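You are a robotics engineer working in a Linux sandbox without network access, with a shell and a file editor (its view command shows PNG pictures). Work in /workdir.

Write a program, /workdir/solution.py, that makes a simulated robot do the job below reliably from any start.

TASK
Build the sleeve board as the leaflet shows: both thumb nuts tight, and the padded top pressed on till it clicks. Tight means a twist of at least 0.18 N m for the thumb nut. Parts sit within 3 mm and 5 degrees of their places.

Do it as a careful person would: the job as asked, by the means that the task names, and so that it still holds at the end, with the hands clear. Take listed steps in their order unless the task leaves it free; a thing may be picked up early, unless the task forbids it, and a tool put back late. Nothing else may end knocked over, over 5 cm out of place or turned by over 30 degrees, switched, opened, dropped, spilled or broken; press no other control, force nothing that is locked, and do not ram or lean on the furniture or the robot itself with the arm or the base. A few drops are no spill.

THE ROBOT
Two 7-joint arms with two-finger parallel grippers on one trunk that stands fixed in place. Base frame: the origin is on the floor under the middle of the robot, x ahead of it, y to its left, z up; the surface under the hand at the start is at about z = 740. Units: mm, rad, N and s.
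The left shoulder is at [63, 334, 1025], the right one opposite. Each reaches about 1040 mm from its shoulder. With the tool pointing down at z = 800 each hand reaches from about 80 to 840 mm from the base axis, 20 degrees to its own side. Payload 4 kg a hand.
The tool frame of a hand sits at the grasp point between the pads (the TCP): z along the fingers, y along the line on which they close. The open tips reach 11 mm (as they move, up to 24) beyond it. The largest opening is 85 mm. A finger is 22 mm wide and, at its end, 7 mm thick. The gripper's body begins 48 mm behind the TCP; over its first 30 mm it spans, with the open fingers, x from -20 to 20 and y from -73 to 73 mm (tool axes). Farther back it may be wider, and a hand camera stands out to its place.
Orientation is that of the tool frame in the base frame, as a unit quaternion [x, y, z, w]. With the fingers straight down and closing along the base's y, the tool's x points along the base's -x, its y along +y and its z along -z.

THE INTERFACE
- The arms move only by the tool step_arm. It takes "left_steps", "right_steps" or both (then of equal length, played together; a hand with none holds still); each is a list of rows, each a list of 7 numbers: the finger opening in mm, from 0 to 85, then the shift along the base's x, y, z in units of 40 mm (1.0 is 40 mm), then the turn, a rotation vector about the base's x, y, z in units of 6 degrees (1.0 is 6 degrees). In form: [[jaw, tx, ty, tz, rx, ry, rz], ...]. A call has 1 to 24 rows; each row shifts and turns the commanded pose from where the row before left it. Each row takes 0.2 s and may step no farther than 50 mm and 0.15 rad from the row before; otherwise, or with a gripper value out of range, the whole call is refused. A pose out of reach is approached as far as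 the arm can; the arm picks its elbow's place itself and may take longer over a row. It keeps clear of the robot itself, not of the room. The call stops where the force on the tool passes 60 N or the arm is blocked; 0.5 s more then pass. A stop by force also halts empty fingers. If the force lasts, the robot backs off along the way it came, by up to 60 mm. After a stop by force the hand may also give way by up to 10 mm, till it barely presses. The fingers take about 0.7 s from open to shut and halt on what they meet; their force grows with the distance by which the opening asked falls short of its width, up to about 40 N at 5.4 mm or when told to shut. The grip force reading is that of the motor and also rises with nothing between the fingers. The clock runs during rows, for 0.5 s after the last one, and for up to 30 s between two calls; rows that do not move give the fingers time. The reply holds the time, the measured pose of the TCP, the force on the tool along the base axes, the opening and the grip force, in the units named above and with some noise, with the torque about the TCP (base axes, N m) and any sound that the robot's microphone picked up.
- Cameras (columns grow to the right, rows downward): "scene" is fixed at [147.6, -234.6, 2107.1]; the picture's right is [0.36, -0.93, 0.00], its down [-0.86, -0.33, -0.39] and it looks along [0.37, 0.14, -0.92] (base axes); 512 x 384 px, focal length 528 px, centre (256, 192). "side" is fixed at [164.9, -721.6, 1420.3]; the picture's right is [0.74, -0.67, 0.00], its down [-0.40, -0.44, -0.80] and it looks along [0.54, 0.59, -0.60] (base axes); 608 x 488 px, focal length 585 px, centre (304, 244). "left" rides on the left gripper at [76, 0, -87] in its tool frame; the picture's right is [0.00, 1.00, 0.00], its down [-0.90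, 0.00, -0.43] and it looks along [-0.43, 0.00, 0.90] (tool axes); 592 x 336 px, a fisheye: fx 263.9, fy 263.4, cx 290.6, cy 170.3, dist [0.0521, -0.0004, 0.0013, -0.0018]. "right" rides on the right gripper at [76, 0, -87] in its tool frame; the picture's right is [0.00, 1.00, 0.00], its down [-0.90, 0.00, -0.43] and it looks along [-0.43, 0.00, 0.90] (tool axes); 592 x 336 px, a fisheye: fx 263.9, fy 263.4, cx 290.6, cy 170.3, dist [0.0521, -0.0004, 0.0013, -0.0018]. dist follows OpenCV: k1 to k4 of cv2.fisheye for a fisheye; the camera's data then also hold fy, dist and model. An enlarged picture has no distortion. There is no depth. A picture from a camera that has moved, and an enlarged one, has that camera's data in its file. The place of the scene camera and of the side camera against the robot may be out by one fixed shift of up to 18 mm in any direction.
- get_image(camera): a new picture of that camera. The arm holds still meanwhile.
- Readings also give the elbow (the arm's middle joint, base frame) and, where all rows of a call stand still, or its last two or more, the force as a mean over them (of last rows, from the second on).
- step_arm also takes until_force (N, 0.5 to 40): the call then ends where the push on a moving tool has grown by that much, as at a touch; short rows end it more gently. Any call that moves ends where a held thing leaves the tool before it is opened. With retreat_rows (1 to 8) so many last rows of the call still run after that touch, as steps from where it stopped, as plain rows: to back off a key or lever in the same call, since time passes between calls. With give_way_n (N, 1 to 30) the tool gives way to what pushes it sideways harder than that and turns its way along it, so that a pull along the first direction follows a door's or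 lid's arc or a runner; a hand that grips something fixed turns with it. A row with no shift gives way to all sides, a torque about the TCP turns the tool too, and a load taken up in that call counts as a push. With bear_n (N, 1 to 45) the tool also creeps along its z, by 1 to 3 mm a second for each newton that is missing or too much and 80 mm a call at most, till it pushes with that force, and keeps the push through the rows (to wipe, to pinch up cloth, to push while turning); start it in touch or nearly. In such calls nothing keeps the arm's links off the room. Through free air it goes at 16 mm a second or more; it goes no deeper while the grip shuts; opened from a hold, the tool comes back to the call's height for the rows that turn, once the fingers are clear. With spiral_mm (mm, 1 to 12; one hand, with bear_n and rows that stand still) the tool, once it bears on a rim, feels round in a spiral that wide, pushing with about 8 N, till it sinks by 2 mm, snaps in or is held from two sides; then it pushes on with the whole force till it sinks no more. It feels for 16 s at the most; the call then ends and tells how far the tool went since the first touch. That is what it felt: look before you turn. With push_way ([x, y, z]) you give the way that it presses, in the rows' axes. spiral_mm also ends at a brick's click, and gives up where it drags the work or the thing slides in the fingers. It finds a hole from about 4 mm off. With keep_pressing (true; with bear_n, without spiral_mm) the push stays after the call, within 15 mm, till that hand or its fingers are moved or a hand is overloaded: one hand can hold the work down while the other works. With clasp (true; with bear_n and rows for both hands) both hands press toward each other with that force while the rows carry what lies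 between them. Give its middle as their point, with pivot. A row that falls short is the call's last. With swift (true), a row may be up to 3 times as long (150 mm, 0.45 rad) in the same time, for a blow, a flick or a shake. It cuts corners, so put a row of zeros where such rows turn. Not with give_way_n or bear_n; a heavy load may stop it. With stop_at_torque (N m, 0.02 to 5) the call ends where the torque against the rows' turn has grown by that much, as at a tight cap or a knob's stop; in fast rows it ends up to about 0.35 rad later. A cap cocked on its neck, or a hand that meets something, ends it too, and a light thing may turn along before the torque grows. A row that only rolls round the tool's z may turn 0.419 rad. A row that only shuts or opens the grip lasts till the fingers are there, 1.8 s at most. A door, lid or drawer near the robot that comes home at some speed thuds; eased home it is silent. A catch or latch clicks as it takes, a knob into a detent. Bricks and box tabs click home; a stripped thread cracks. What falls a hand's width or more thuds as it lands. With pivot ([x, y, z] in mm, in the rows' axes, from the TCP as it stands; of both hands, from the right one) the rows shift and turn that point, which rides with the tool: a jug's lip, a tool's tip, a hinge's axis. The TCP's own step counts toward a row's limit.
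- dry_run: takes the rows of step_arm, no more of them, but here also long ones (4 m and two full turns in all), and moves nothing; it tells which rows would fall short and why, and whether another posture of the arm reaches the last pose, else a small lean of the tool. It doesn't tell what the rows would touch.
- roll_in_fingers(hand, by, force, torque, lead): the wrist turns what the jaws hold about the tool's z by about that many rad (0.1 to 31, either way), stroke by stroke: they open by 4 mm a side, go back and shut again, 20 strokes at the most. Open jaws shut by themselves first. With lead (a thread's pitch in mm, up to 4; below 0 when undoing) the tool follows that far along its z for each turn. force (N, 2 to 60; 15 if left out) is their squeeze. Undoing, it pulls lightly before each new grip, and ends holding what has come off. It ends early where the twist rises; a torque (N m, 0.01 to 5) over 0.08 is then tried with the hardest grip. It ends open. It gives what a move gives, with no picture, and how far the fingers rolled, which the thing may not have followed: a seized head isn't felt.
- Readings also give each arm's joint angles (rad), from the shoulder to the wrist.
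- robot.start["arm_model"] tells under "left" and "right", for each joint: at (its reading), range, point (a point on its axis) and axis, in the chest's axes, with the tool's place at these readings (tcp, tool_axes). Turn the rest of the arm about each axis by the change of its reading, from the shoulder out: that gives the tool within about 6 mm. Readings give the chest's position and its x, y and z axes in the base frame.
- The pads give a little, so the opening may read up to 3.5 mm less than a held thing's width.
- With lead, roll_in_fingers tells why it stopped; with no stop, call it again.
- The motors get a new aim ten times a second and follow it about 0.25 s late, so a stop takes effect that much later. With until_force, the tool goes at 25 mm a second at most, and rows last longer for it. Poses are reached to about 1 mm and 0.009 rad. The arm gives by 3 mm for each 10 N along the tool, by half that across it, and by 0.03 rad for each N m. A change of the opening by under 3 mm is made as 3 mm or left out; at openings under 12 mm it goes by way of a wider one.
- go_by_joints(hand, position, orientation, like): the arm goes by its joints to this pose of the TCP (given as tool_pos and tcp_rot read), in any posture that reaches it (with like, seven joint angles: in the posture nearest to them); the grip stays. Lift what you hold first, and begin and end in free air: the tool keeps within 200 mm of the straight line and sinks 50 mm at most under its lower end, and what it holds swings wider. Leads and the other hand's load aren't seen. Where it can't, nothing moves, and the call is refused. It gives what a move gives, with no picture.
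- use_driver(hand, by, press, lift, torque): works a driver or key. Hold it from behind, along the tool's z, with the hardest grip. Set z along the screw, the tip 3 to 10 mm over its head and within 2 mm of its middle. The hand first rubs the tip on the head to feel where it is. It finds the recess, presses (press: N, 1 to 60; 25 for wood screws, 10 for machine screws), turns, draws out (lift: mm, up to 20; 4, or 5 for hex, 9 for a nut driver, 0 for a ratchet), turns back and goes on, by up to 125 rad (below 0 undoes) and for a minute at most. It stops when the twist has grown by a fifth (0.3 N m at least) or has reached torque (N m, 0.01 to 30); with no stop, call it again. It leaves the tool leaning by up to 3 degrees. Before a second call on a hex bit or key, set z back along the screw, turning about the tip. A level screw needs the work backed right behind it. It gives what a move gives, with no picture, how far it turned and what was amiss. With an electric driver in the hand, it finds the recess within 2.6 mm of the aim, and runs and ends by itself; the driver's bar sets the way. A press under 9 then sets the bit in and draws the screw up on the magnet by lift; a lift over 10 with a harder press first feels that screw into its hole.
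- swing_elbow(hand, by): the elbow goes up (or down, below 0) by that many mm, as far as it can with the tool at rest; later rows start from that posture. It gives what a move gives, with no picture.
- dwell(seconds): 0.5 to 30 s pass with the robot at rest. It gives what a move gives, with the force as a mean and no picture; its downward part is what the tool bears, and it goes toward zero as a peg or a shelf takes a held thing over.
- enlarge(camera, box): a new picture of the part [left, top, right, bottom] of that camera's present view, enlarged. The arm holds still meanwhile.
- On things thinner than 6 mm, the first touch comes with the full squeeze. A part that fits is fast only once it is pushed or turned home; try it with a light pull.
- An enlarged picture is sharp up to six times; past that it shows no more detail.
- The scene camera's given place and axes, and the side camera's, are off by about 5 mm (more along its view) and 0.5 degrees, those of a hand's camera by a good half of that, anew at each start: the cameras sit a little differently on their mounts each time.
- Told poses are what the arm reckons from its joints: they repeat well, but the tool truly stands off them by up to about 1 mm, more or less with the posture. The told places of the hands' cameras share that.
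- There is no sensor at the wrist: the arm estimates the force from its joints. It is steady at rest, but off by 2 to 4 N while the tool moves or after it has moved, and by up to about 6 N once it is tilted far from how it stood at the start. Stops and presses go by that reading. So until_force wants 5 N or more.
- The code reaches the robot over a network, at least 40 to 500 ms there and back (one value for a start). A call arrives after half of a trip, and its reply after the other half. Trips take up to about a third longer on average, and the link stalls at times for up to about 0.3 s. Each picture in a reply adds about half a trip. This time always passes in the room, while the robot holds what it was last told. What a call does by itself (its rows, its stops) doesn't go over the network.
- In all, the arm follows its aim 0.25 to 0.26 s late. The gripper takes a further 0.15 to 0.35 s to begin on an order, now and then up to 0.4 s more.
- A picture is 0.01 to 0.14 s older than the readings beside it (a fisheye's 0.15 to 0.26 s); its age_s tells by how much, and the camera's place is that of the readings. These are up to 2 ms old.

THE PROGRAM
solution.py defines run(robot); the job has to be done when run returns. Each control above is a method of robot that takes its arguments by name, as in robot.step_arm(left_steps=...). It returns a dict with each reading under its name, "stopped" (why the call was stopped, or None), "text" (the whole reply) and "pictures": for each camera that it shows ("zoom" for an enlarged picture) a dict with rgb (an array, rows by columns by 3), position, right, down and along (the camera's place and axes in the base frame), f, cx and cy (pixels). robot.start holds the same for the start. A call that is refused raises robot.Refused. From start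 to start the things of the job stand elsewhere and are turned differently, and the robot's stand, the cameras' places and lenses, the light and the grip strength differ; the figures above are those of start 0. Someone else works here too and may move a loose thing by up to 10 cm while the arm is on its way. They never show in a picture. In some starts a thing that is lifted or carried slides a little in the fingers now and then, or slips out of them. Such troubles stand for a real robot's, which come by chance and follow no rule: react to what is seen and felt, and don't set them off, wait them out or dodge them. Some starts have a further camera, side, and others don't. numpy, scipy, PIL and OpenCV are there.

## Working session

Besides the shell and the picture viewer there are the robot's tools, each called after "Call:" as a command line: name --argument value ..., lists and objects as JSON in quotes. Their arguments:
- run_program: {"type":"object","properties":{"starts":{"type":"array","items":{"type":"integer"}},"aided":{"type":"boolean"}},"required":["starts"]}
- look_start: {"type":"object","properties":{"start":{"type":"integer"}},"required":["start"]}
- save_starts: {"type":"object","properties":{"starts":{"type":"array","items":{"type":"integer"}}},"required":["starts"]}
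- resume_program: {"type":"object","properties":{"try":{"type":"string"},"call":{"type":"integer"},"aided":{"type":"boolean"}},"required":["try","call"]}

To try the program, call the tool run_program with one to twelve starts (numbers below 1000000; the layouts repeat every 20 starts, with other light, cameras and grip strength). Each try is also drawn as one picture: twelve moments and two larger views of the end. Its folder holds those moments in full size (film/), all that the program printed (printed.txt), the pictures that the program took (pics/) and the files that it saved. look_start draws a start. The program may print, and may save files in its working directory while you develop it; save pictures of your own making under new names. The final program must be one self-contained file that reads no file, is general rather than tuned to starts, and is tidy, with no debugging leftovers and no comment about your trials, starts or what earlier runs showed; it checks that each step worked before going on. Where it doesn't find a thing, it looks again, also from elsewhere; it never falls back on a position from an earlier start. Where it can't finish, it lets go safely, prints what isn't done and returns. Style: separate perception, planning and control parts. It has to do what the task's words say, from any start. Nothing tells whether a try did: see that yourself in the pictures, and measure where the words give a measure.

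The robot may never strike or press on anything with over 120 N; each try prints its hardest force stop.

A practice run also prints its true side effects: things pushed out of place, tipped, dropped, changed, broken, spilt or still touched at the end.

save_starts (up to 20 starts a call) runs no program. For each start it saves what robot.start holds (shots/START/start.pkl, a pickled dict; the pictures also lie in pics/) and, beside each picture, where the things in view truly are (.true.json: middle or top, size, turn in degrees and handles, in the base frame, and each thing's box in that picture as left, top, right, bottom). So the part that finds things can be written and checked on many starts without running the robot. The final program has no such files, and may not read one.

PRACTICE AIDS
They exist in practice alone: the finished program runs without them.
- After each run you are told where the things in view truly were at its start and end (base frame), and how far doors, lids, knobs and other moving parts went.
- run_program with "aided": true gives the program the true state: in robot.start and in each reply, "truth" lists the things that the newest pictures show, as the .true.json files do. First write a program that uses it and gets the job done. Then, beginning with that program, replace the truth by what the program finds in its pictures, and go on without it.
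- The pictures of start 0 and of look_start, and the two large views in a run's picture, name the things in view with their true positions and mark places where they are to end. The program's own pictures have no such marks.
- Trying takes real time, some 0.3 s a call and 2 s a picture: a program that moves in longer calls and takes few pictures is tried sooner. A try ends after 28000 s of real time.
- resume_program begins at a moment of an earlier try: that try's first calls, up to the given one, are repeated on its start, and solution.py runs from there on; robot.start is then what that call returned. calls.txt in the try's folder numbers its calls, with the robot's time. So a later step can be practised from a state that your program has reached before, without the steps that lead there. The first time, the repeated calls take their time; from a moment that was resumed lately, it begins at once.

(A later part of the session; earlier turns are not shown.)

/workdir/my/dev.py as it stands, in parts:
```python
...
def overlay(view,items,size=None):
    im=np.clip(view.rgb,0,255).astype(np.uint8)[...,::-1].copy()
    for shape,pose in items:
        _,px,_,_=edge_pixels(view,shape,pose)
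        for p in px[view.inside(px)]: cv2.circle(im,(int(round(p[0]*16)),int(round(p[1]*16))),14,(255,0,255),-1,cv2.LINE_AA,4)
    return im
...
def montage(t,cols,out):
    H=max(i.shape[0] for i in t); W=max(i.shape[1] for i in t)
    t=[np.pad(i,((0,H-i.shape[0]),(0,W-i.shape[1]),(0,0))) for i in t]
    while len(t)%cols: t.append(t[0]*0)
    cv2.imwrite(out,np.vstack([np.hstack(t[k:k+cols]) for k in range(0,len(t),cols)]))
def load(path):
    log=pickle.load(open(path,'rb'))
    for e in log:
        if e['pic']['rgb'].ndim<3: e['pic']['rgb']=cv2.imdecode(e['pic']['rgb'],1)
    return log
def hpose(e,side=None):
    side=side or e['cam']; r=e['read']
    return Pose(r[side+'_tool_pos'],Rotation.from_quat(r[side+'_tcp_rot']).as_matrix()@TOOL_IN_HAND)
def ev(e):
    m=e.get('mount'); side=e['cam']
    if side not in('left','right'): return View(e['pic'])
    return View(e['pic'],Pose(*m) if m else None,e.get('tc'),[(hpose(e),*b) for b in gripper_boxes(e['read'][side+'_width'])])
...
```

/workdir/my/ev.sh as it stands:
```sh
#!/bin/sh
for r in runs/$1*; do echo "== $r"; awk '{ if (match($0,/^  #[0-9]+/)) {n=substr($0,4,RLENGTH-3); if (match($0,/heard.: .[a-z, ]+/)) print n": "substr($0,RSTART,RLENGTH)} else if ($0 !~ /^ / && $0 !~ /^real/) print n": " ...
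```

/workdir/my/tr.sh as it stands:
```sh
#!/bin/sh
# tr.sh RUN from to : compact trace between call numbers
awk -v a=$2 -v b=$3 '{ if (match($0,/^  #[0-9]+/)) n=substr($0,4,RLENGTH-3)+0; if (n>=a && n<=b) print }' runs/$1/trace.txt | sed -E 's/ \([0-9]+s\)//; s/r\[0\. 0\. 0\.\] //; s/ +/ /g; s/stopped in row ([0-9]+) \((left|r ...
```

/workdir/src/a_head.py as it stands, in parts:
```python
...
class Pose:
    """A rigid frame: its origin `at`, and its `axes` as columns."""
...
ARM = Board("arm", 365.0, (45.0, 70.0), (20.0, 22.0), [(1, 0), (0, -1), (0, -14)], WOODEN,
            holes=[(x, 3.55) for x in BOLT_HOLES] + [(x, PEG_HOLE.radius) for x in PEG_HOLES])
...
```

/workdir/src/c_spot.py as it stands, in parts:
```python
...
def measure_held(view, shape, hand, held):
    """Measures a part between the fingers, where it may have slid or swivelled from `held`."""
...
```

Call:
run_program --starts '[1100,1101,1103,1104,1106,1107,1108,1109,1110,1111,1112,1114]'

```text
start 1100: the program ran to its end; ended at 936 s after 272 calls; force stops 0; side effects: none; picture: runs/013_start1100/film.png
truly, at the start (base frame, mm): sleeve board base middle [578.0, -11.0, 803.0], turned 166.0 degrees; sleeve board arm middle [701.0, -332.0, 767.0], turned 179.0 degrees; wooden post middle [697.0, 288.0, 783.0], turned -87.0 degrees; washer middle [580.0, 282.0, 755.0], turned -87.0 degrees; wooden post middle [701.0, 198.0, 783.0], turned -87.0 degrees; washer middle [584.0, 192.0, 755.0], turned -87.0 degrees; thumb nut middle [635.0, 285.0, 752.0], turned -87.0 degrees; thumb nut middle [639.0, 195.0, 752.0], turned -87.0 degrees; padded top middle [700.0, -426.0, 768.0], turned 179.0 degrees; sleeve board parts tray middle [637.0, 240.0, 747.0], turned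 -87.0 degrees; small orange t-shirt middle [619.0, 546.0, 775.0], its own corners (two of the hem, then the upper outer ends) [[536.0, 533.0, 747.0], [604.0, 549.0, 745.0], [661.0, 440.0, 745.0], [563.0, 621.0, 745.0]], the middle of its top edge [695.0, 517.0, 749.0], 20% lying open
truly, at the end (base frame, mm): sleeve board base middle [579.0, -11.0, 803.0], turned 167.0 degrees; sleeve board arm middle [581.0, -11.0, 842.0], turned 167.0 degrees; wooden post middle [565.0, -7.0, 797.0], turned -117.0 degrees; washer middle [565.0, -8.0, 850.0], turned -110.0 degrees; wooden post middle [453.0, 20.0, 797.0], turned -115.0 degrees; washer middle [452.0, 20.0, 850.0], turned -113.0 degrees; thumb nut middle [565.0, -7.0, 858.0], turned -135.0 degrees; thumb nut middle [453.0, 19.0, 858.0], turned -128.0 degrees; padded top middle [581.0, -11.0, 857.0], turned 167.0 degrees; small orange t-shirt middle [619.0, 546.0, 775.0], its own corners (two of the hem, then the upper outer ends) [[536.0, 533.0, 747.0], [604.0, 549.0, 745.0], [661.0, 440.0, 745.0], [563.0, 621.0, 745.0]], the middle of its top edge [695.0, 517.0, 749.0], 20% lying open; ironing tub middle [703.0, 532.0, 780.0], turned -91.0 degrees
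The sleeve board is built.
real 1596 {'step_arm': 463, 'get_image': 7, 'enlarge': 60, 'roll_in_fingers': 1020}

start 1101: the program ran to its end; ended at 1057 s after 300 calls; force stops 0; side effects: none; picture: runs/013_start1101/film.png
truly, at the start (base frame, mm): sleeve board base middle [580.0, -24.0, 803.0], turned -63.0 degrees; sleeve board arm middle [753.0, -345.0, 767.0], turned 175.0 degrees; wooden post middle [772.0, 324.0, 783.0], turned -87.0 degrees; washer middle [655.0, 319.0, 755.0], turned -87.0 degrees; wooden post middle [776.0, 234.0, 783.0], turned -87.0 degrees; washer middle [659.0, 229.0, 755.0], turned -87.0 degrees; thumb nut middle [710.0, 321.0, 752.0], turned -87.0 degrees; thumb nut middle [714.0, 231.0, 752.0], turned -87.0 degrees; padded top middle [745.0, -439.0, 768.0], turned 175.0 degrees; sleeve board parts tray middle [712.0, 276.0, 747.0], turned -87.0 degrees; small orange t-shirt middle [690.0, 544.0, 775.0], its own corners (two of the hem, then the upper outer ends) [[607.0, 531.0, 747.0], [675.0, 548.0, 745.0], [732.0, 439.0, 745.0], [634.0, 619.0, 745.0]], the middle of its top edge [766.0, 515.0, 749.0], 20% lying open
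truly, at the end (base frame, mm): sleeve board base middle [533.0, 15.0, 803.0], turned -71.0 degrees; sleeve board arm middle [533.0, 17.0, 842.0], turned -71.0 degrees; wooden post middle [538.0, 1.0, 797.0], turned -122.0 degrees; washer middle [539.0, 1.0, 850.0], turned -120.0 degrees; wooden post middle [576.0, -108.0, 797.0], turned -117.0 degrees; washer middle [576.0, -107.0, 850.0], turned -115.0 degrees; thumb nut middle [538.0, 1.0, 858.0], turned -143.0 degrees; thumb nut middle [576.0, -107.0, 858.0], turned -134.0 degrees; padded top middle [533.0, 17.0, 857.0], turned -70.0 degrees; small orange t-shirt middle [690.0, 544.0, 775.0], its own corners (two of the hem, then the upper outer ends) [[607.0, 531.0, 747.0], [675.0, 548.0, 745.0], [732.0, 439.0, 745.0], [634.0, 619.0, 745.0]], the middle of its top edge [766.0, 515.0, 749.0], 20% lying open
pushing the arm down: it sticks on the bolts
The sleeve board is built.
real 1683 {'step_arm': 564, 'get_image': 13, 'enlarge': 77, 'roll_in_fingers': 977}

start 1103: the program ran to its end; ended at 1044 s after 318 calls; force stops 0; side effects: none; picture: runs/013_start1103/film.png
truly, at the start (base frame, mm): sleeve board base middle [585.0, -83.0, 803.0], turned -169.0 degrees; sleeve board arm middle [749.0, -298.0, 767.0], turned 176.0 degrees; wooden post middle [744.0, 350.0, 783.0], turned -80.0 degrees; washer middle [629.0, 329.0, 755.0], turned -80.0 degrees; wooden post middle [760.0, 261.0, 783.0], turned -80.0 degrees; washer middle [645.0, 240.0, 755.0], turned -80.0 degrees; thumb nut middle [683.0, 339.0, 752.0], turned -80.0 degrees; thumb nut middle [699.0, 250.0, 752.0], turned -80.0 degrees; padded top middle [743.0, -392.0, 768.0], turned 176.0 degrees; sleeve board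 parts tray middle [691.0, 294.0, 747.0], turned -80.0 degrees; small orange t-shirt middle [684.0, 592.0, 775.0], its own corners (two of the hem, then the upper outer ends) [[601.0, 578.0, 747.0], [670.0, 595.0, 745.0], [727.0, 486.0, 745.0], [628.0, 667.0, 745.0]], the middle of its top edge [760.0, 563.0, 749.0], 20% lying open; sleeve board tray middle [744.0, -345.0, 750.0], turned -94.0 degrees; ironing tub middle [768.0, 578.0, 780.0], turned -91.0 degrees; small orange t-shirt middle [856.0, 574.0, 775.0], its own corners (two of the hem, then the upper outer ends) [[827.0, 566.0, 746.0], [853.0, 557.0, 745.0], [919.0, 488.0, 745.0], [845.0, 674.0, 746.0]], the middle of its top edge [900.0, 602.0, 746.0], 20% lying open
truly, at the end (base frame, mm): sleeve board base middle [584.0, -84.0, 803.0], turned -169.0 degrees; sleeve board arm middle [587.0, -82.0, 842.0], turned -169.0 degrees; wooden post middle [570.0, -86.0, 797.0], turned -120.0 degrees; washer middle [570.0, -86.0, 850.0], turned -114.0 degrees; wooden post middle [456.0, -107.0, 797.0], turned -122.0 degrees; washer middle [457.0, -107.0, 850.0], turned -123.0 degrees; thumb nut middle [456.0, -107.0, 858.0], turned -141.0 degrees; thumb nut middle [570.0, -86.0, 858.0], turned -129.0 degrees; padded top middle [587.0, -82.0, 857.0], turned -169.0 degrees; small orange t-shirt middle [684.0, 592.0, 775.0], its own corners (two of the hem, then the upper outer ends) [[601.0, 578.0, 747.0], [670.0, 595.0, 745.0], [727.0, 486.0, 745.0], [628.0, 667.0, 745.0]], the middle of its top edge [760.0, 563.0, 749.0], 20% lying open
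pushing the arm down: it sticks on the bolts
the nut on the middle bolt: the thumb nut has been moved
the padded top: the padded top slipped out of the fingers
The sleeve board is built.
real 1746 {'step_arm': 543, 'get_image': 11, 'enlarge': 66, 'roll_in_fingers': 1075}

start 1104: the program ran to its end; ended at 1045 s after 307 calls; force stops 0; side effects: none; picture: runs/013_start1104/film.png
truly, at the start (base frame, mm): sleeve board base middle [591.0, -71.0, 803.0], turned 44.0 degrees; sleeve board arm middle [782.0, -327.0, 767.0], turned -176.0 degrees; wooden post middle [723.0, 299.0, 783.0], turned -99.0 degrees; washer middle [607.0, 318.0, 755.0], turned -99.0 degrees; wooden post middle [708.0, 210.0, 783.0], turned -99.0 degrees; washer middle [593.0, 229.0, 755.0], turned -99.0 degrees; thumb nut middle [662.0, 309.0, 752.0], turned -99.0 degrees; thumb nut middle [647.0, 220.0, 752.0], turned -99.0 degrees; padded top middle [789.0, -420.0, 768.0], turned -176.0 degrees; sleeve board parts tray middle [654.0, 264.0, 747.0], turned -99.0 degrees; small orange t-shirt middle [634.0, 566.0, 775.0], its own corners (two of the hem, then the upper outer ends) [[552.0, 547.0, 747.0], [619.0, 568.0, 745.0], [684.0, 464.0, 745.0], [573.0, 636.0, 745.0]], the middle of its top edge [712.0, 543.0, 749.0], 20% lying open; ironing tub middle [718.0, 558.0, 780.0], turned -87.0 degrees; small orange t-shirt middle [806.0, 560.0, 775.0], its own corners (two of the hem, then the upper outer ends) [[778.0, 550.0, 746.0], [804.0, 543.0, 745.0], [875.0, 479.0, 745.0], [788.0, 660.0, 746.0]], the middle of its top edge [848.0, 592.0, 746.0], 20% lying open; sleeve board tray middle [783.0, -374.0, 750.0], turned -86.0 degrees
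truly, at the end (base frame, mm): sleeve board base middle [580.0, -68.0, 803.0], turned 48.0 degrees; sleeve board arm middle [578.0, -70.0, 842.0], turned 49.0 degrees; wooden post middle [590.0, -57.0, 797.0], turned -133.0 degrees; washer middle [590.0, -56.0, 850.0], turned -136.0 degrees; wooden post middle [667.0, 29.0, 797.0], turned -115.0 degrees; washer middle [666.0, 29.0, 850.0], turned -115.0 degrees; thumb nut middle [666.0, 29.0, 858.0], turned -154.0 degrees; thumb nut middle [590.0, -57.0, 858.0], turned -146.0 degrees; padded top middle [578.0, -70.0, 857.0], turned 49.0 degrees; small orange t-shirt middle [634.0, 566.0, 775.0], its own corners (two of the hem, then the upper outer ends) [[552.0, 547.0, 747.0], [619.0, 568.0, 745.0], [684.0, 464.0, 745.0], [573.0, 636.0, 745.0]], the middle of its top edge [712.0, 543.0, 749.0], 20% lying open; ironing tub middle [718.0, 558.0, 780.0], turned -87.0 degrees
the nut on the middle bolt: the thumb nut slipped out of the fingers
The sleeve board is built.
real 1640 {'step_arm': 517, 'get_image': 13, 'enlarge': 70, 'roll_in_fingers': 984}

start 1106: the program ran to its end; ended at 972 s after 292 calls; force stops 0; side effects: none; picture: runs/013_start1106/film.png
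truly, at the start (base frame, mm): sleeve board base middle [553.0, -12.0, 803.0], turned -25.0 degrees; sleeve board arm middle [739.0, -295.0, 767.0], turned 175.0 degrees; wooden post middle [710.0, 358.0, 783.0], turned -106.0 degrees; washer middle [598.0, 391.0, 755.0], turned -106.0 degrees; wooden post middle [685.0, 271.0, 783.0], turned -106.0 degrees; washer middle [573.0, 304.0, 755.0], turned -106.0 degrees; thumb nut middle [651.0, 375.0, 752.0], turned -106.0 degrees; thumb nut middle [625.0, 289.0, 752.0], turned -106.0 degrees; padded top middle [731.0, -389.0, 768.0], turned 175.0 degrees; sleeve board parts tray middle [638.0, 332.0, 747.0], turned -106.0 degrees; small orange t-shirt middle [632.0, 610.0, 775.0], its own corners (two of the hem, then the upper outer ends) [[550.0, 595.0, 747.0], [618.0, 613.0, 745.0], [678.0, 506.0, 745.0], [575.0, 684.0, 745.0]], the middle of its top edge [709.0, 583.0, 749.0], 20% lying open; sleeve board tray middle [733.0, -342.0, 750.0], turned -95.0 degrees; ironing tub middle [716.0, 598.0, 780.0], turned -90.0 degrees; small orange t-shirt middle [805.0, 597.0, 775.0], its own corners (two of the hem, then the upper outer ends) [[775.0, 588.0, 746.0], [802.0, 579.0, 745.0], [869.0, 512.0, 745.0], [791.0, 697.0, 746.0]], the middle of its top edge [848.0, 626.0, 746.0], 20% lying open
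truly, at the end (base frame, mm): sleeve board base middle [515.0, 17.0, 803.0], turned -26.0 degrees; sleeve board arm middle [512.0, 18.0, 842.0], turned -26.0 degrees; wooden post middle [529.0, 10.0, 797.0], turned -142.0 degrees; washer middle [529.0, 11.0, 850.0], turned -145.0 degrees; wooden post middle [633.0, -40.0, 797.0], turned -136.0 degrees; washer middle [633.0, -40.0, 850.0], turned -138.0 degrees; thumb nut middle [529.0, 11.0, 858.0], turned -173.0 degrees; thumb nut middle [632.0, -39.0, 858.0], turned -174.0 degrees; padded top middle [512.0, 18.0, 857.0], turned -26.0 degrees; small orange t-shirt middle [632.0, 610.0, 775.0], its own corners (two of the hem, then the upper outer ends) [[550.0, 595.0, 747.0], [618.0, 613.0, 745.0], [678.0, 506.0, 745.0], [575.0, 684.0, 745.0]], the middle of its top edge [709.0, 583.0, 749.0], 20% lying open; ironing tub middle [716.0, 598.0, 780.0], turned -90.0 degrees; sleeve board parts tray middle [638.0, 332.0, 747.0], turned -106.0 degrees
The sleeve board is built.
real 1685 {'step_arm': 531, 'get_image': 9, 'enlarge': 57, 'roll_in_fingers': 1038}

start 1107: the program ran to its end; ended at 1026 s after 290 calls; force stops 0; side effects: none; picture: runs/013_start1107/film.png
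truly, at the start (base frame, mm): sleeve board base middle [568.0, 85.0, 803.0], turned -152.0 degrees; sleeve board arm middle [780.0, -190.0, 767.0], turned -165.0 degrees; wooden post middle [632.0, 445.0, 783.0], turned -84.0 degrees; washer middle [516.0, 432.0, 755.0], turned -84.0 degrees; wooden post middle [642.0, 355.0, 783.0], turned -84.0 degrees; washer middle [526.0, 343.0, 755.0], turned -84.0 degrees; thumb nut middle [571.0, 438.0, 752.0], turned -84.0 degrees; thumb nut middle [581.0, 349.0, 752.0], turned -84.0 degrees; padded top middle [803.0, -281.0, 768.0], turned -165.0 degrees; sleeve board parts tray middle [576.0, 393.0, 747.0], turned -84.0 degrees; small orange t-shirt middle [547.0, 687.0, 775.0], its own corners (two of the hem, then the upper outer ends) [[466.0, 662.0, 747.0], [532.0, 688.0, 745.0], [604.0, 589.0, 745.0], [481.0, 753.0, 745.0]], the middle of its top edge [626.0, 669.0, 749.0], 20% lying open; ironing tub middle [632.0, 685.0, 780.0], turned -83.0 degrees; small orange t-shirt middle [719.0, 694.0, 775.0], its own corners (two of the hem, then the upper outer ends) [[691.0, 681.0, 746.0], [719.0, 676.0, 745.0], [794.0, 617.0, 745.0], [694.0, 791.0, 746.0]], the middle of its top edge [759.0, 728.0, 746.0], 20% lying open; sleeve board leaflet middle [890.0, 165.0, 873.0], turned -88.0 degrees
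truly, at the end (base frame, mm): sleeve board base middle [568.0, 85.0, 803.0], turned -152.0 degrees; sleeve board arm middle [570.0, 86.0, 842.0], turned -152.0 degrees; wooden post middle [554.0, 77.0, 797.0], turned -123.0 degrees; washer middle [554.0, 78.0, 850.0], turned -127.0 degrees; wooden post middle [453.0, 24.0, 797.0], turned -123.0 degrees; washer middle [453.0, 24.0, 850.0], turned -113.0 degrees; thumb nut middle [453.0, 24.0, 858.0], turned -158.0 degrees; thumb nut middle [554.0, 78.0, 858.0], turned -126.0 degrees; padded top middle [570.0, 86.0, 857.0], turned -152.0 degrees; small orange t-shirt middle [547.0, 687.0, 775.0], its own corners (two of the hem, then the upper outer ends) [[466.0, 662.0, 747.0], [532.0, 688.0, 745.0], [604.0, 589.0, 745.0], [481.0, 753.0, 745.0]], the middle of its top edge [626.0, 669.0, 749.0], 20% lying open; sleeve board parts tray middle [576.0, 393.0, 747.0], turned -84.0 degrees; ironing tub middle [632.0, 685.0, 780.0], turned -83.0 degrees
the padded top: the padded top slipped out of the fingers
The sleeve board is built.
real 1682 {'step_arm': 508, 'get_image': 9, 'enlarge': 69, 'go_by_joints': 3, 'roll_in_fingers': 1042}

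start 1108: the program ran to its end; ended at 991 s after 282 calls; force stops 0; side effects: none; picture: runs/013_start1108/film.png
truly, at the start (base frame, mm): sleeve board base middle [644.0, -27.0, 803.0], turned 89.0 degrees; sleeve board arm middle [729.0, -306.0, 767.0], turned -178.0 degrees; wooden post middle [727.0, 363.0, 783.0], turned -87.0 degrees; washer middle [610.0, 358.0, 755.0], turned -87.0 degrees; wooden post middle [731.0, 273.0, 783.0], turned -87.0 degrees; washer middle [614.0, 268.0, 755.0], turned -87.0 degrees; thumb nut middle [665.0, 360.0, 752.0], turned -87.0 degrees; thumb nut middle [669.0, 270.0, 752.0], turned -87.0 degrees; padded top middle [732.0, -400.0, 768.0], turned -178.0 degrees; sleeve board parts tray middle [667.0, 315.0, 747.0], turned -87.0 degrees; small orange t-shirt middle [649.0, 579.0, 775.0], its own corners (two of the hem, then the upper outer ends) [[566.0, 561.0, 747.0], [634.0, 581.0, 745.0], [697.0, 476.0, 745.0], [589.0, 651.0, 745.0]], the middle of its top edge [726.0, 554.0, 749.0], 20% lying open; ironing tub middle [733.0, 569.0, 780.0], turned -88.0 degrees; small orange t-shirt middle [821.0, 570.0, 775.0], its own corners (two of the hem, then the upper outer ends) [[792.0, 560.0, 746.0], [819.0, 552.0, 745.0], [889.0, 487.0, 745.0], [805.0, 670.0, 746.0]], the middle of its top edge [863.0, 600.0, 746.0], 20% lying open
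truly, at the end (base frame, mm): sleeve board base middle [644.0, -26.0, 803.0], turned 89.0 degrees; sleeve board arm middle [645.0, -28.0, 842.0], turned 89.0 degrees; wooden post middle [645.0, -11.0, 797.0], turned -121.0 degrees; washer middle [644.0, -11.0, 850.0], turned -121.0 degrees; wooden post middle [647.0, 104.0, 797.0], turned -103.0 degrees; washer middle [646.0, 104.0, 850.0], turned -96.0 degrees; thumb nut middle [645.0, -11.0, 858.0], turned -142.0 degrees; thumb nut middle [646.0, 104.0, 858.0], turned -128.0 degrees; padded top middle [645.0, -28.0, 857.0], turned 89.0 degrees; small orange t-shirt middle [649.0, 579.0, 775.0], its own corners (two of the hem, then the upper outer ends) [[566.0, 561.0, 747.0], [634.0, 581.0, 745.0], [697.0, 476.0, 745.0], [589.0, 651.0, 745.0]], the middle of its top edge [726.0, 554.0, 749.0], 20% lying open
the padded top: the base is not in sight
The sleeve board is built.
real 1618 {'step_arm': 511, 'get_image': 11, 'enlarge': 70, 'roll_in_fingers': 972}

start 1109: the program ran to its end; ended at 930 s after 281 calls; force stops 0; side effects: none; picture: runs/013_start1109/film.png
truly, at the start (base frame, mm): sleeve board base middle [534.0, 12.0, 803.0], turned 67.0 degrees; sleeve board arm middle [653.0, -305.0, 767.0], turned 172.0 degrees; wooden post middle [700.0, 366.0, 783.0], turned -94.0 degrees; washer middle [583.0, 375.0, 755.0], turned -94.0 degrees; wooden post middle [693.0, 276.0, 783.0], turned -94.0 degrees; washer middle [576.0, 285.0, 755.0], turned -94.0 degrees; thumb nut middle [638.0, 370.0, 752.0], turned -94.0 degrees; thumb nut middle [631.0, 281.0, 752.0], turned -94.0 degrees; padded top middle [640.0, -398.0, 768.0], turned 172.0 degrees; sleeve board parts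 tray middle [634.0, 326.0, 747.0], turned -94.0 degrees; sleeve board tray middle [644.0, -351.0, 750.0], turned -98.0 degrees
truly, at the end (base frame, mm): sleeve board base middle [534.0, 13.0, 803.0], turned 67.0 degrees; sleeve board arm middle [533.0, 10.0, 842.0], turned 67.0 degrees; wooden post middle [586.0, 132.0, 797.0], turned -118.0 degrees; washer middle [540.0, 26.0, 850.0], turned -138.0 degrees; wooden post middle [539.0, 26.0, 797.0], turned -121.0 degrees; washer middle [586.0, 132.0, 850.0], turned -110.0 degrees; thumb nut middle [540.0, 27.0, 858.0], turned -154.0 degrees; thumb nut middle [585.0, 132.0, 858.0], turned -135.0 degrees; padded top middle [533.0, 10.0, 857.0], turned 67.0 degrees; small orange t-shirt middle [640.0, 587.0, 775.0], its own corners (two of the hem, then the upper outer ends) [[556.0, 576.0, 747.0], [625.0, 590.0, 745.0], [680.0, 480.0, 745.0], [586.0, 663.0, 745.0]], the middle of its top edge [715.0, 556.0, 749.0], 20% lying open; sleeve board tray middle [644.0, -351.0, 750.0], turned -98.0 degrees; ironing tub middle [723.0, 570.0, 780.0], turned -93.0 degrees; sleeve board parts tray middle [634.0, 326.0, 747.0], turned -94.0 degrees
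pushing the arm down: it sticks on the bolts
The sleeve board is built.
real 1516 {'step_arm': 444, 'get_image': 8, 'enlarge': 54, 'roll_in_fingers': 967}

start 1110: the program ran to its end; ended at 1161 s after 370 calls; force stops 0; side effects: none; picture: runs/013_start1110/film.png
truly, at the start (base frame, mm): sleeve board base middle [568.0, 34.0, 803.0], turned -18.0 degrees; sleeve board arm middle [661.0, -306.0, 767.0], turned 179.0 degrees; wooden post middle [706.0, 361.0, 783.0], turned -103.0 degrees; washer middle [592.0, 387.0, 755.0], turned -103.0 degrees; wooden post middle [686.0, 273.0, 783.0], turned -103.0 degrees; washer middle [572.0, 299.0, 755.0], turned -103.0 degrees; thumb nut middle [645.0, 375.0, 752.0], turned -103.0 degrees; thumb nut middle [625.0, 287.0, 752.0], turned -103.0 degrees; padded top middle [660.0, -400.0, 768.0], turned 179.0 degrees; sleeve board parts tray middle [635.0, 331.0, 747.0], turned -103.0 degrees; small orange t-shirt middle [664.0, 602.0, 775.0], its own corners (two of the hem, then the upper outer ends) [[580.0, 595.0, 747.0], [650.0, 606.0, 745.0], [699.0, 494.0, 745.0], [614.0, 681.0, 745.0]], the middle of its top edge [738.0, 568.0, 749.0], 20% lying open; sleeve board tray middle [658.0, -353.0, 750.0], turned -91.0 degrees; ironing tub middle [747.0, 582.0, 780.0], turned -95.0 degrees; small orange t-shirt middle [834.0, 572.0, 775.0], its own corners (two of the hem, then the upper outer ends) [[804.0, 566.0, 746.0], [830.0, 555.0, 745.0], [890.0, 481.0, 745.0], [830.0, 673.0, 746.0]], the middle of its top edge [880.0, 597.0, 746.0], 20% lying open
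truly, at the end (base frame, mm): sleeve board base middle [539.0, 52.0, 803.0], turned -17.0 degrees; sleeve board arm middle [536.0, 54.0, 842.0], turned -17.0 degrees; wooden post middle [663.0, 14.0, 797.0], turned -133.0 degrees; washer middle [554.0, 48.0, 850.0], turned -136.0 degrees; wooden post middle [553.0, 47.0, 797.0], turned -128.0 degrees; washer middle [663.0, 15.0, 850.0], turned -130.0 degrees; thumb nut middle [553.0, 48.0, 858.0], turned -173.0 degrees; thumb nut middle [663.0, 15.0, 858.0], turned -161.0 degrees; padded top middle [536.0, 54.0, 857.0], turned -17.0 degrees; small orange t-shirt middle [664.0, 602.0, 775.0], its own corners (two of the hem, then the upper outer ends) [[580.0, 595.0, 747.0], [650.0, 606.0, 745.0], [699.0, 494.0, 745.0], [614.0, 681.0, 745.0]], the middle of its top edge [738.0, 568.0, 749.0], 20% lying open; sleeve board parts tray middle [635.0, 331.0, 747.0], turned -103.0 degrees
the post on the middle bolt: the post slipped out of the fingers
the arm: it did not go on
the arm: it did not go on
the arm: it did not go on
the arm: it did not go on
The sleeve board is built.
real 1858 {'step_arm': 681, 'get_image': 12, 'enlarge': 96, 'roll_in_fingers': 1014}

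start 1111: the program ran to its end; ended at 974 s after 287 calls; force stops 0; side effects: none; picture: runs/013_start1111/film.png
truly, at the start (base frame, mm): sleeve board base middle [663.0, -24.0, 803.0], turned -82.0 degrees; sleeve board arm middle [730.0, -309.0, 767.0], turned -177.0 degrees; wooden post middle [683.0, 317.0, 783.0], turned -92.0 degrees; washer middle [566.0, 322.0, 755.0], turned -92.0 degrees; wooden post middle [680.0, 227.0, 783.0], turned -92.0 degrees; washer middle [563.0, 232.0, 755.0], turned -92.0 degrees; thumb nut middle [621.0, 320.0, 752.0], turned -92.0 degrees; thumb nut middle [618.0, 230.0, 752.0], turned -92.0 degrees; padded top middle [734.0, -403.0, 768.0], turned -177.0 degrees; sleeve board parts tray middle [620.0, 275.0, 747.0], turned -92.0 degrees; sleeve board tray middle [730.0, -356.0, 750.0], turned -87.0 degrees; small orange t-shirt middle [584.0, 576.0, 775.0], its own corners (two of the hem, then the upper outer ends) [[502.0, 555.0, 747.0], [569.0, 578.0, 745.0], [636.0, 475.0, 745.0], [522.0, 646.0, 745.0]], the middle of its top edge [662.0, 554.0, 749.0], 20% lying open
truly, at the end (base frame, mm): sleeve board base middle [559.0, -24.0, 803.0], turned -100.0 degrees; sleeve board arm middle [560.0, -22.0, 842.0], turned -101.0 degrees; wooden post middle [536.0, -152.0, 797.0], turned -137.0 degrees; washer middle [556.0, -39.0, 850.0], turned -129.0 degrees; wooden post middle [556.0, -39.0, 797.0], turned -119.0 degrees; washer middle [535.0, -153.0, 850.0], turned -121.0 degrees; thumb nut middle [536.0, -152.0, 858.0], turned -163.0 degrees; thumb nut middle [557.0, -39.0, 858.0], turned -142.0 degrees; padded top middle [560.0, -22.0, 857.0], turned -101.0 degrees; small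 orange t-shirt middle [584.0, 576.0, 775.0], its own corners (two of the hem, then the upper outer ends) [[502.0, 555.0, 747.0], [569.0, 578.0, 745.0], [636.0, 475.0, 745.0], [522.0, 646.0, 745.0]], the middle of its top edge [662.0, 554.0, 749.0], 20% lying open; ironing tub middle [669.0, 570.0, 780.0], turned -86.0 degrees
The sleeve board is built.
real 1623 {'step_arm': 473, 'get_image': 9, 'enlarge': 58, 'roll_in_fingers': 1034}

start 1112: the program ran to its end; ended at 1136 s after 327 calls; force stops 0; side effects: none; picture: runs/013_start1112/film.png
truly, at the start (base frame, mm): sleeve board base middle [518.0, -68.0, 803.0], turned -56.0 degrees; sleeve board arm middle [711.0, -320.0, 767.0], turned 177.0 degrees; wooden post middle [687.0, 320.0, 783.0], turned -95.0 degrees; washer middle [570.0, 329.0, 755.0], turned -95.0 degrees; wooden post middle [680.0, 230.0, 783.0], turned -95.0 degrees; washer middle [563.0, 239.0, 755.0], turned -95.0 degrees; thumb nut middle [625.0, 325.0, 752.0], turned -95.0 degrees; thumb nut middle [618.0, 235.0, 752.0], turned -95.0 degrees; padded top middle [706.0, -414.0, 768.0], turned 177.0 degrees; sleeve board parts tray middle [622.0, 280.0, 747.0], turned -95.0 degrees; sleeve board tray middle [706.0, -367.0, 750.0], turned -93.0 degrees; small orange t-shirt middle [610.0, 553.0, 775.0], its own corners (two of the hem, then the upper outer ends) [[527.0, 542.0, 747.0], [595.0, 557.0, 745.0], [651.0, 447.0, 745.0], [556.0, 629.0, 745.0]], the middle of its top edge [685.0, 523.0, 749.0], 20% lying open
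truly, at the end (base frame, mm): sleeve board base middle [481.0, -28.0, 803.0], turned -59.0 degrees; sleeve board arm middle [480.0, -26.0, 842.0], turned -58.0 degrees; wooden post middle [488.0, -41.0, 797.0], turned -138.0 degrees; washer middle [489.0, -41.0, 850.0], turned -133.0 degrees; wooden post middle [549.0, -139.0, 797.0], turned -129.0 degrees; washer middle [549.0, -139.0, 850.0], turned -117.0 degrees; thumb nut middle [548.0, -139.0, 858.0], turned -163.0 degrees; thumb nut middle [488.0, -41.0, 858.0], turned -166.0 degrees; padded top middle [480.0, -26.0, 857.0], turned -58.0 degrees; small orange t-shirt middle [610.0, 553.0, 775.0], its own corners (two of the hem, then the upper outer ends) [[527.0, 542.0, 747.0], [595.0, 557.0, 745.0], [651.0, 447.0, 745.0], [556.0, 629.0, 745.0]], the middle of its top edge [685.0, 523.0, 749.0], 20% lying open; ironing tub middle [694.0, 538.0, 780.0], turned -92.0 degrees
pushing the arm down: it sticks on the bolts
pushing the arm down: it sticks on the bolts
the nut on the middle bolt: the thumb nut has been moved
The sleeve board is built.
real 1741 {'step_arm': 594, 'get_image': 17, 'enlarge': 84, 'go_by_joints': 3, 'roll_in_fingers': 983}

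start 1114: the program ran to its end; ended at 556 s after 274 calls; force stops 0; side effects: none; picture: runs/013_start1114/film.png
truly, at the start (base frame, mm): sleeve board base middle [655.0, 20.0, 803.0], turned 128.0 degrees; sleeve board arm middle [736.0, -262.0, 767.0], turned -171.0 degrees; wooden post middle [668.0, 380.0, 783.0], turned -79.0 degrees; washer middle [553.0, 358.0, 755.0], turned -79.0 degrees; wooden post middle [685.0, 292.0, 783.0], turned -79.0 degrees; washer middle [570.0, 270.0, 755.0], turned -79.0 degrees; thumb nut middle [607.0, 369.0, 752.0], turned -79.0 degrees; thumb nut middle [624.0, 280.0, 752.0], turned -79.0 degrees; padded top middle [750.0, -354.0, 768.0], turned -171.0 degrees; sleeve board parts tray middle [616.0, 324.0, 747.0], turned -79.0 degrees; small orange t-shirt middle [579.0, 608.0, 775.0], its own corners (two of the hem, then the upper outer ends) [[498.0, 585.0, 747.0], [564.0, 610.0, 745.0], [634.0, 509.0, 745.0], [515.0, 676.0, 745.0]], the middle of its top edge [658.0, 589.0, 749.0], 20% lying open; ironing tub middle [664.0, 604.0, 780.0], turned -84.0 degrees; small orange t-shirt middle [752.0, 611.0, 775.0], its own corners (two of the hem, then the upper outer ends) [[723.0, 600.0, 746.0], [751.0, 593.0, 745.0], [824.0, 533.0, 745.0], [729.0, 710.0, 746.0]], the middle of its top edge [792.0, 644.0, 746.0], 20% lying open
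truly, at the end (base frame, mm): sleeve board base middle [636.0, 2.0, 803.0], turned 129.0 degrees; sleeve board arm middle [638.0, 1.0, 845.0], turned 129.0 degrees; wooden post middle [627.0, 15.0, 797.0], turned -113.0 degrees; washer middle [553.0, 358.0, 755.0], turned -79.0 degrees; wooden post middle [554.0, 103.0, 797.0], turned -100.0 degrees; washer middle [570.0, 270.0, 755.0], turned -79.0 degrees; thumb nut middle [607.0, 369.0, 752.0], turned -79.0 degrees; thumb nut middle [624.0, 280.0, 752.0], turned -79.0 degrees; padded top middle [750.0, -354.0, 768.0], turned -171.0 degrees; small orange t-shirt middle [579.0, 608.0, 775.0], its own corners (two of the hem, then the upper outer ends) [[498.0, 585.0, 747.0], [564.0, 610.0, 745.0], [634.0, 509.0, 745.0], [515.0, 676.0, 745.0]], the middle of its top edge [658.0, 589.0, 749.0], 20% lying open; ironing tub middle [664.0, 604.0, 780.0], turned -84.0 degrees; sleeve board parts tray middle [616.0, 324.0, 747.0], turned -79.0 degrees
the post on the outer bolt: the post slipped out of the fingers
pushing the arm down: it sticks on the bolts
pushing the arm down: it sticks on the bolts
pushing the arm down: it sticks on the bolts
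pushing the arm down: it sticks on the bolts
pushing the arm down: it sticks on the bolts
pushing the arm down: it sticks on the bolts
pushing the arm down: it sticks on the bolts
pushing the arm down: it sticks on the bolts
pushing the arm down: it sticks on the bolts
pushing the arm down: it sticks on the bolts
Not done: pushing the arm down; the washer on the middle bolt; the washer on the outer bolt; the nut on the middle bolt; tightening the nut on the middle bolt;
real 614 {'step_arm': 476, 'get_image': 24, 'enlarge': 52}
```

```bash
cd /workdir && cp -r src src_013; grep -h "left the tool\|thud" runs/013*/trace.txt | sed -E 's/ \([0-9]+s\)//; s/ +/ /g' | cut -c1-150; my/ev.sh 013_start1114 | head -3; my/tr.sh 013_start1114 135 185 | grep -v " pic \|spot_board\|look_down\|scene" | cut -c1-140 | sed 's/press<push_arm_down/P/'
```

```text
 #270 965.6 fetch_board<fit_board step r [731.0, -391.0, 863.9] F[0.9, -0.7, 1.0] Tz-0.15 w7.0 j-0.04 stopped in row 5 (right hand): the held thing le
 #176 349.0 sight_bolt<fit_round step l [662.2, 307.4, 910.0] F[-0.7, 1.2, -0.5] Tz0.11 w0.0 j-0.00 {'heard': 'thud'} stopped in row 7 (left hand): th
 #240 927.8 fetch_board<fit_board step r [790.4, -282.7, 844.1] F[0.1, 0.0, 1.1] Tz0.04 w0.0 j0.19 stopped in row 5 (right hand): the held thing left 
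 #45 98.2 sight_bolt<fit_round step l [705.1, 361.4, 938.1] F[2.0, 0.2, -0.3] Tz0.15 w0.0 j0.02 stopped in row 6 (left hand): the held thing left the 
 #64 136.2 sight_bolt<fit_round step l [686.1, 292.6, 920.9] F[0.8, -1.9, -0.8] Tz-0.1 w0.0 j0.02 stopped in row 6 (left hand): the held thing left th
== runs/013_start1114
64: the post on the outer bolt: the post slipped out of the fingers
149: pushing the arm down: it sticks on the bolts
 = measure_held ['arm'] ([-12.56 0.2 3.47] r[-0.05 0.44 -0.1 ] 0.99)
 #136 284.6 lower<fit_board r [629.9,9.9,887.5] F[0.4,-0.7,-1.1] w59.3 j-1.34 
 #137 285.9 lower<fit_board r [630.1,10.1,883.6] F[0.8,-1.4,-2.4] w59.3 j-1.36 
 #138 287.3 lower<fit_board r [629.9,10.5,879.9] F[0.5,-0.6,-2.4] w59.3 j-1.35 
 #139 290.8 lower<fit_board r until=7.0 [630.1,10.6,850.4] F[0.1,-0.6,-0.5] w59.3 j-1.34  TOUCH
 = measure_held ['arm'] ([-13.61 0.1 1.8 ] r[-0.08 -4.04 -0.01] 0.79)
 = has_entered ['arm'] True
 #141 292.9 fit_board r [630.0,10.6,850.4] F[0.5,-0.4,-0.7] w74.9 j-1.34 
 #142 294.6 P r [630.3,9.8,910.9] F[0.8,-0.2,-0.3] w74.9 j-1.36 
 #143 298.1 P r [591.2,57.9,914.8] F[0.0,-1.1,0.0] w0.0 j-0.03 
 #144 299.1 P r [592.2,58.4,913.5] F[-0.3,-1.7,-0.2] w0.0 j-0.02 
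 #145 301.6 P r until=7.0 [591.5,57.9,882.6] F[0.2,-1.5,0.7] w0.0 j-0.02  TOUCH
 #146 303.1 P r [591.5,58.0,882.5] F[-2.1,-3.6,10.9] w0.0 j-0.02 
 #147 304.2 P r [591.5,58.0,882.5] F[-3.2,-4.5,15.0] w0.0 j-0.02 
 #148 305.1 P r [591.5,58.0,882.5] F[-4.0,-5.1,17.6] w0.0 j-0.02 
 #149 306.3 P r [591.3,58.2,885.7] F[0.6,-1.3,-0.1] w0.0 j-0.02 
pushing the arm down: it sticks on the bolts
 = measure_mounted_arm [] ([638.85 0.06 852.43] r[ 5.14 -3.2 128.86] 0.51)
 #156 324.5 P r [575.1,80.3,914.7] F[0.7,-1.4,-0.4] w0.0 j-0.02 
 #157 325.4 P r [573.8,79.8,915.0] F[0.6,-1.0,0.2] w0.0 j-0.02 
 #158 328.0 P r until=7.0 [574.0,79.8,884.8] F[-0.6,-1.0,0.9] w0.0 j-0.02  TOUCH
 #159 329.5 P r [574.0,79.9,884.7] F[-2.5,-2.8,9.3] w0.0 j-0.02 
 #160 330.6 P r [574.0,79.9,884.6] F[-4.3,-4.4,15.7] w0.0 j-0.02 
 #161 331.6 P r [574.0,80.0,884.6] F[-4.8,-4.7,17.2] w0.0 j-0.02 
 #162 332.5 P r [574.0,80.0,884.6] F[-5.1,-5.0,18.3] w0.0 j-0.02 
 #163 333.6 P r [574.1,80.2,888.0] F[-0.1,1.0,-1.0] w0.0 j-0.03 
pushing the arm down: it sticks on the bolts
 = measure_mounted_arm [] ([639.07 0.34 852.58] r[ 5.14 -3.14 128.84] 0.51)
 #170 351.6 P r [609.9,37.5,914.5] F[-0.5,-0.5,0.1] w0.0 j-0.01 
 #171 352.6 P r [609.1,37.0,914.3] F[0.2,-0.8,0.0] w0.0 j-0.00 
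 #172 355.3 P r until=7.0 [609.6,36.8,880.4] F[0.5,-1.7,0.3] w0.0 j-0.00  TOUCH
 #173 356.9 P r [609.5,36.7,880.2] F[-1.9,-3.6,9.6] w0.0 j-0.00 
 #174 358.0 P r [609.5,36.7,880.1] F[-3.4,-4.6,14.7] w0.0 j-0.00 
 #175 359.0 P r [609.7,36.7,880.0] F[-4.0,-4.9,17.9] w0.0 j0.00 
 #176 360.1 P r [609.8,36.8,883.6] F[0.5,-1.1,-0.1] w0.0 j-0.00 
pushing the arm down: it sticks on the bolts
 = measure_mounted_arm [] ([638.93 0.2 852.55] r[ 5.2 -3.2 128.83] 0.52)
 #183 378.3 P r [592.7,60.1,914.2] F[-0.5,0.3,-0.2] w0.0 j-0.01 
 #184 379.3 P r [592.2,58.7,914.1] F[0.9,0.8,-0.9] w0.0 j0.01 
 #185 381.9 P r until=7.0 [592.0,58.3,882.5] F[-0.6,0.6,0.9] w0.0 j0.01  TOUCH
```

```bash
cd /workdir && for s in 1100 1101 1103 1104 1106 1107 1108 1109 1110 1111 1112; do echo -n "$s: "; my/tr.sh 013_start$s 1 400 | grep -B1 "has_entered \['arm" | grep held | tail -1 | sed 's/.*r\[/r[/' | tr '\n' ' '; my/tr.sh 013_start$s 1 400 | grep "press<push_arm" | awk '{ if ($0~/until/) {printf "| "; k=1}; if (k>=1 && k<=4) {match($0,/\[[^]]*\]/); split(substr($0,RSTART+1,RLENGTH-2),a,","); printf "%s ", a[3]; k++} }'; echo; done; my/ev.sh 013_start1110;  my/tr.sh 013_start1110 136 162 | grep -v " pic \|spot_board\|look_down\|scene" | cut -c1-140
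```

```text
1100: r[-0.01 3.15 -1.09] 0.79) | 882.8 875.6 872.8 872.8 
1101: r[ 0.15 -1.71 -0.05] 0.90) | 887.1 887.0 887.0 887.0 | 872.9 872.8 872.8 872.8 
1103: r[-0.04 -0.62 0.01] 0.83) | 887.1 887.0 887.0 890.0 | 873.0 872.9 872.9 875.8 
1104: r[-0.05 0.35 0.41] 0.81) | 873.4 873.3 873.3 873.3 
1106: r[-0.22 1.38 0.56] 0.91) | 872.6 872.6 872.6 872.6 
1107: r[-0.1 0.78 -0.14] 0.94) | 873.1 873.0 873.0 873.0 
1108: r[0.05 1.84 0.63] 0.97) | 872.5 872.5 872.5 872.4 
1109: r[ 0.13 -0.37 0.08] 0.93) | 886.4 886.4 886.4 886.4 | 872.3 872.3 872.2 872.2 
1110: r[0.41 1.14 0.14] 0.88) | 872.5 872.6 872.5 872.4 
1111: r[-0.31 3.5 0.99] 0.94) | 872.5 872.4 872.4 872.4 
1112: r[-0.05 -0.25 -0.15] 0.96) | 886.9 886.7 886.7 890.0 | 886.9 886.8 886.8 890.0 | 872.7 872.7 872.6 876.1 
== runs/013_start1110
45: the post on the middle bolt: the post slipped out of the fingers
142: the arm: it did not go on
158: the arm: it did not go on
174: the arm: it did not go on
190: the arm: it did not go on
355: heard': 'snap
370: The sleeve board is built.
 #136 292.5 lower<fit_board r [549.5,50.0,884.1] F[-0.2,0.6,-0.5] w59.3 j1.93 
 #137 293.9 lower<fit_board r [548.5,49.7,882.4] F[0.4,1.0,-1.9] w59.3 j1.92 
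 #138 297.4 lower<fit_board r until=7.0 [548.7,50.5,847.0] F[1.6,-0.6,0.1] w59.3 j1.91 
 = measure_held ['arm'] ([0.97 0.02 2.54] r[0.1 2.43 0.99] 0.89)
 = has_entered ['arm'] False
 #140 302.4 lower<fit_board r until=14.0 [549.8,50.8,846.9] F[1.3,0.9,6.0] w59.3 j1.91 
 #141 303.4 lower<fit_board r until=7.0 [549.8,50.9,846.9] F[0.9,0.1,8.8] w59.3 j1.91 
 = measure_held ['arm'] ([-0.49 0.19 3.16] r[0.02 2.81 1.08] 0.88)
 = has_entered ['arm'] False
the arm: it did not go on
 #143 305.7 sight_seat<fit_board r [548.4,49.9,904.8] F[1.3,0.4,-1.1] w59.3 j1.93 
 #144 306.6 sight_seat<fit_board r [550.0,51.0,910.8] F[0.3,0.5,-2.1] w59.3 j1.94 
 #145 308.6 sight_seat<fit_board r [554.2,-21.6,920.6] F[1.0,1.2,-1.6] w59.3 j1.94 
 = measure_upright ['bolt'] ([552.85 49.58 867. ] 0.92)
 #147 311.3 sight_seat<fit_board r [664.5,-53.4,920.6] F[0.1,-0.1,-2.1] w59.3 j2.18 
 = measure_upright ['bolt'] ([662.85 17.42 867. ] 0.93)
 #149 314.5 fit_board r [536.4,54.3,889.4] F[-0.6,1.2,-0.4] w59.3 j1.84 
 = measure_held ['arm'] ([-13.95 -0.11 2.16] r[0.19 0.16 0.12] 0.96)
 #151 316.6 lower<fit_board r [549.2,50.7,887.6] F[-0.4,-0.2,-0.9] w59.3 j1.92 
 #152 318.0 lower<fit_board r [549.5,50.9,884.8] F[-1.0,-1.0,-0.1] w59.3 j1.92 
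 #153 319.4 lower<fit_board r [549.5,51.0,881.3] F[-0.4,0.2,-0.1] w59.3 j1.92 
 #154 322.9 lower<fit_board r until=7.0 [549.3,50.8,846.8] F[0.0,0.9,2.2] w59.3 j1.90 
 = measure_held ['arm'] ([3.35 0.17 2.9 ] r[0.27 3.36 1.28] 0.85)
 = has_entered ['arm'] False
 #156 327.9 lower<fit_board r until=14.0 [550.2,51.0,846.7] F[-0.7,-0.1,8.9] w59.3 j1.89 
 #157 328.8 lower<fit_board r until=7.0 [550.2,51.0,846.7] F[-1.3,0.2,11.3] w59.3 j1.89 
 = measure_held ['arm'] ([2.98 0.26 3.51] r[0.21 3.79 1.49] 0.83)
 = has_entered ['arm'] False
the arm: it did not go on
 #159 331.1 sight_seat<fit_board r [550.2,50.5,904.6] F[-0.5,-0.3,-1.0] w59.3 j1.92 
 #160 332.1 sight_seat<fit_board r [549.2,51.1,910.3] F[0.7,0.7,-1.9] w59.3 j1.93 
 #161 334.0 sight_seat<fit_board r [549.8,-20.6,920.7] F[-0.5,-0.3,-2.4] w59.3 j1.93 
 = measure_upright ['bolt'] ([552.82 49.26 867. ] 0.92)
```

```bash
cd /workdir && my/tr.sh 013_start1101 116 126 | grep -v " pic " | cut -c1-140; my/tr.sh 013_start1108 217 232 | grep  "=" | cut -c1-140; cat > my/t29.py <<'E'
exec(open('my/dev.py').read())
T=[]
for run,ns in (('013_start1110',(139,155)),('013_start1101',None),('013_start1111',None)):
  L=load(f'runs/{run}/log.pkl')
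  for e in L:
    if (e['n'] in ns) if ns else (e['tag']=='measure_load<is_on' and e['load']=='arm'):
      v=ev(e); h=hpose(e); held=Pose(*e['held']); a,q=measure_held(v,ARM,h,held); print(run,e['n'],a.at,q)
      T.append(overlay(v,[(ARM,h@a)]))
montage(T,2,'my/a.png')
E
python3 my/t29.py
```

```text
 #116 263.0 lower<fit_board r [533.1,14.5,889.1] F[-0.2,-0.7,-0.9] w58.9 j0.95 
 #117 264.4 lower<fit_board r [533.4,13.7,885.8] F[0.2,-0.8,-1.8] w58.9 j0.94 
 #118 267.3 lower<fit_board r until=7.0 [533.6,14.0,865.1] F[0.6,-0.7,-0.3] w58.9 j0.93  TOUCH
 = measure_held ['arm'] ([-1.55 0.14 -1.95] r[ 0.15 -1.71 -0.05] 0.90)
 = has_entered ['arm'] True
 #120 269.6 fit_board r [533.8,14.2,865.2] F[0.5,-0.6,1.9] w73.5 j0.93 
 #121 270.8 press<push_arm_down r [533.5,14.2,911.8] F[1.2,-0.2,0.6] w73.5 j0.96 
 #122 274.4 press<push_arm_down r [557.7,-55.2,915.0] F[1.2,0.1,0.5] w0.0 j-0.17 
 #123 275.4 press<push_arm_down r [557.7,-55.1,914.8] F[1.2,0.0,0.5] w0.0 j-0.17 
 #124 277.9 press<push_arm_down r until=7.0 [557.7,-54.7,887.1] F[-0.2,-0.5,2.2] w0.0 j-0.19  TOUCH
 #125 279.5 press<push_arm_down r [557.8,-54.6,887.0] F[-2.9,-2.3,12.4] w0.0 j-0.19 
 #126 280.8 press<push_arm_down r [557.8,-54.6,887.0] F[-4.3,-3.2,17.2] w0.0 j-0.19 
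 = measure_upright ['thumb nut'] ([646.33 104.1 864.67] 0.78)
 = spot_board ['base'] ([ 704. -144. 758.] r[ 0. 0. 87.] 0.55)
 = spot_board ['base'] ([644. -28. 758.] r[ 0. 0. 90.] 0.70)
 = measure_mounted_arm [] ([644.3 -27.96 848.43] r[ 0. 0. 88.93] 0.41)
 = spot_board ['base'] ([644. -16. 758.] r[ 0. 0. 90.] 0.72)
 = measure_mounted_arm [] ([644.08 -28.26 849.69] r[ 0. 0. 88.95] 0.40)
 = spot_board ['base'] ([644. -36. 758.] r[ 0. 0. 90.] 0.82)
 = measure_mounted_arm [] ([644.1 -27.7 848.5] r[ 0. 0. 88.89] 0.44)
013_start1110 139 [0.971 0.016 2.544] 0.8939393939393939
013_start1110 155 [3.352 0.171 2.899] 0.8484848484848485
013_start1101 119 [-1.545  0.144 -1.954] 0.8985507246376812
013_start1111 120 [-12.289  -0.39    5.899] 0.9384615384615385
```

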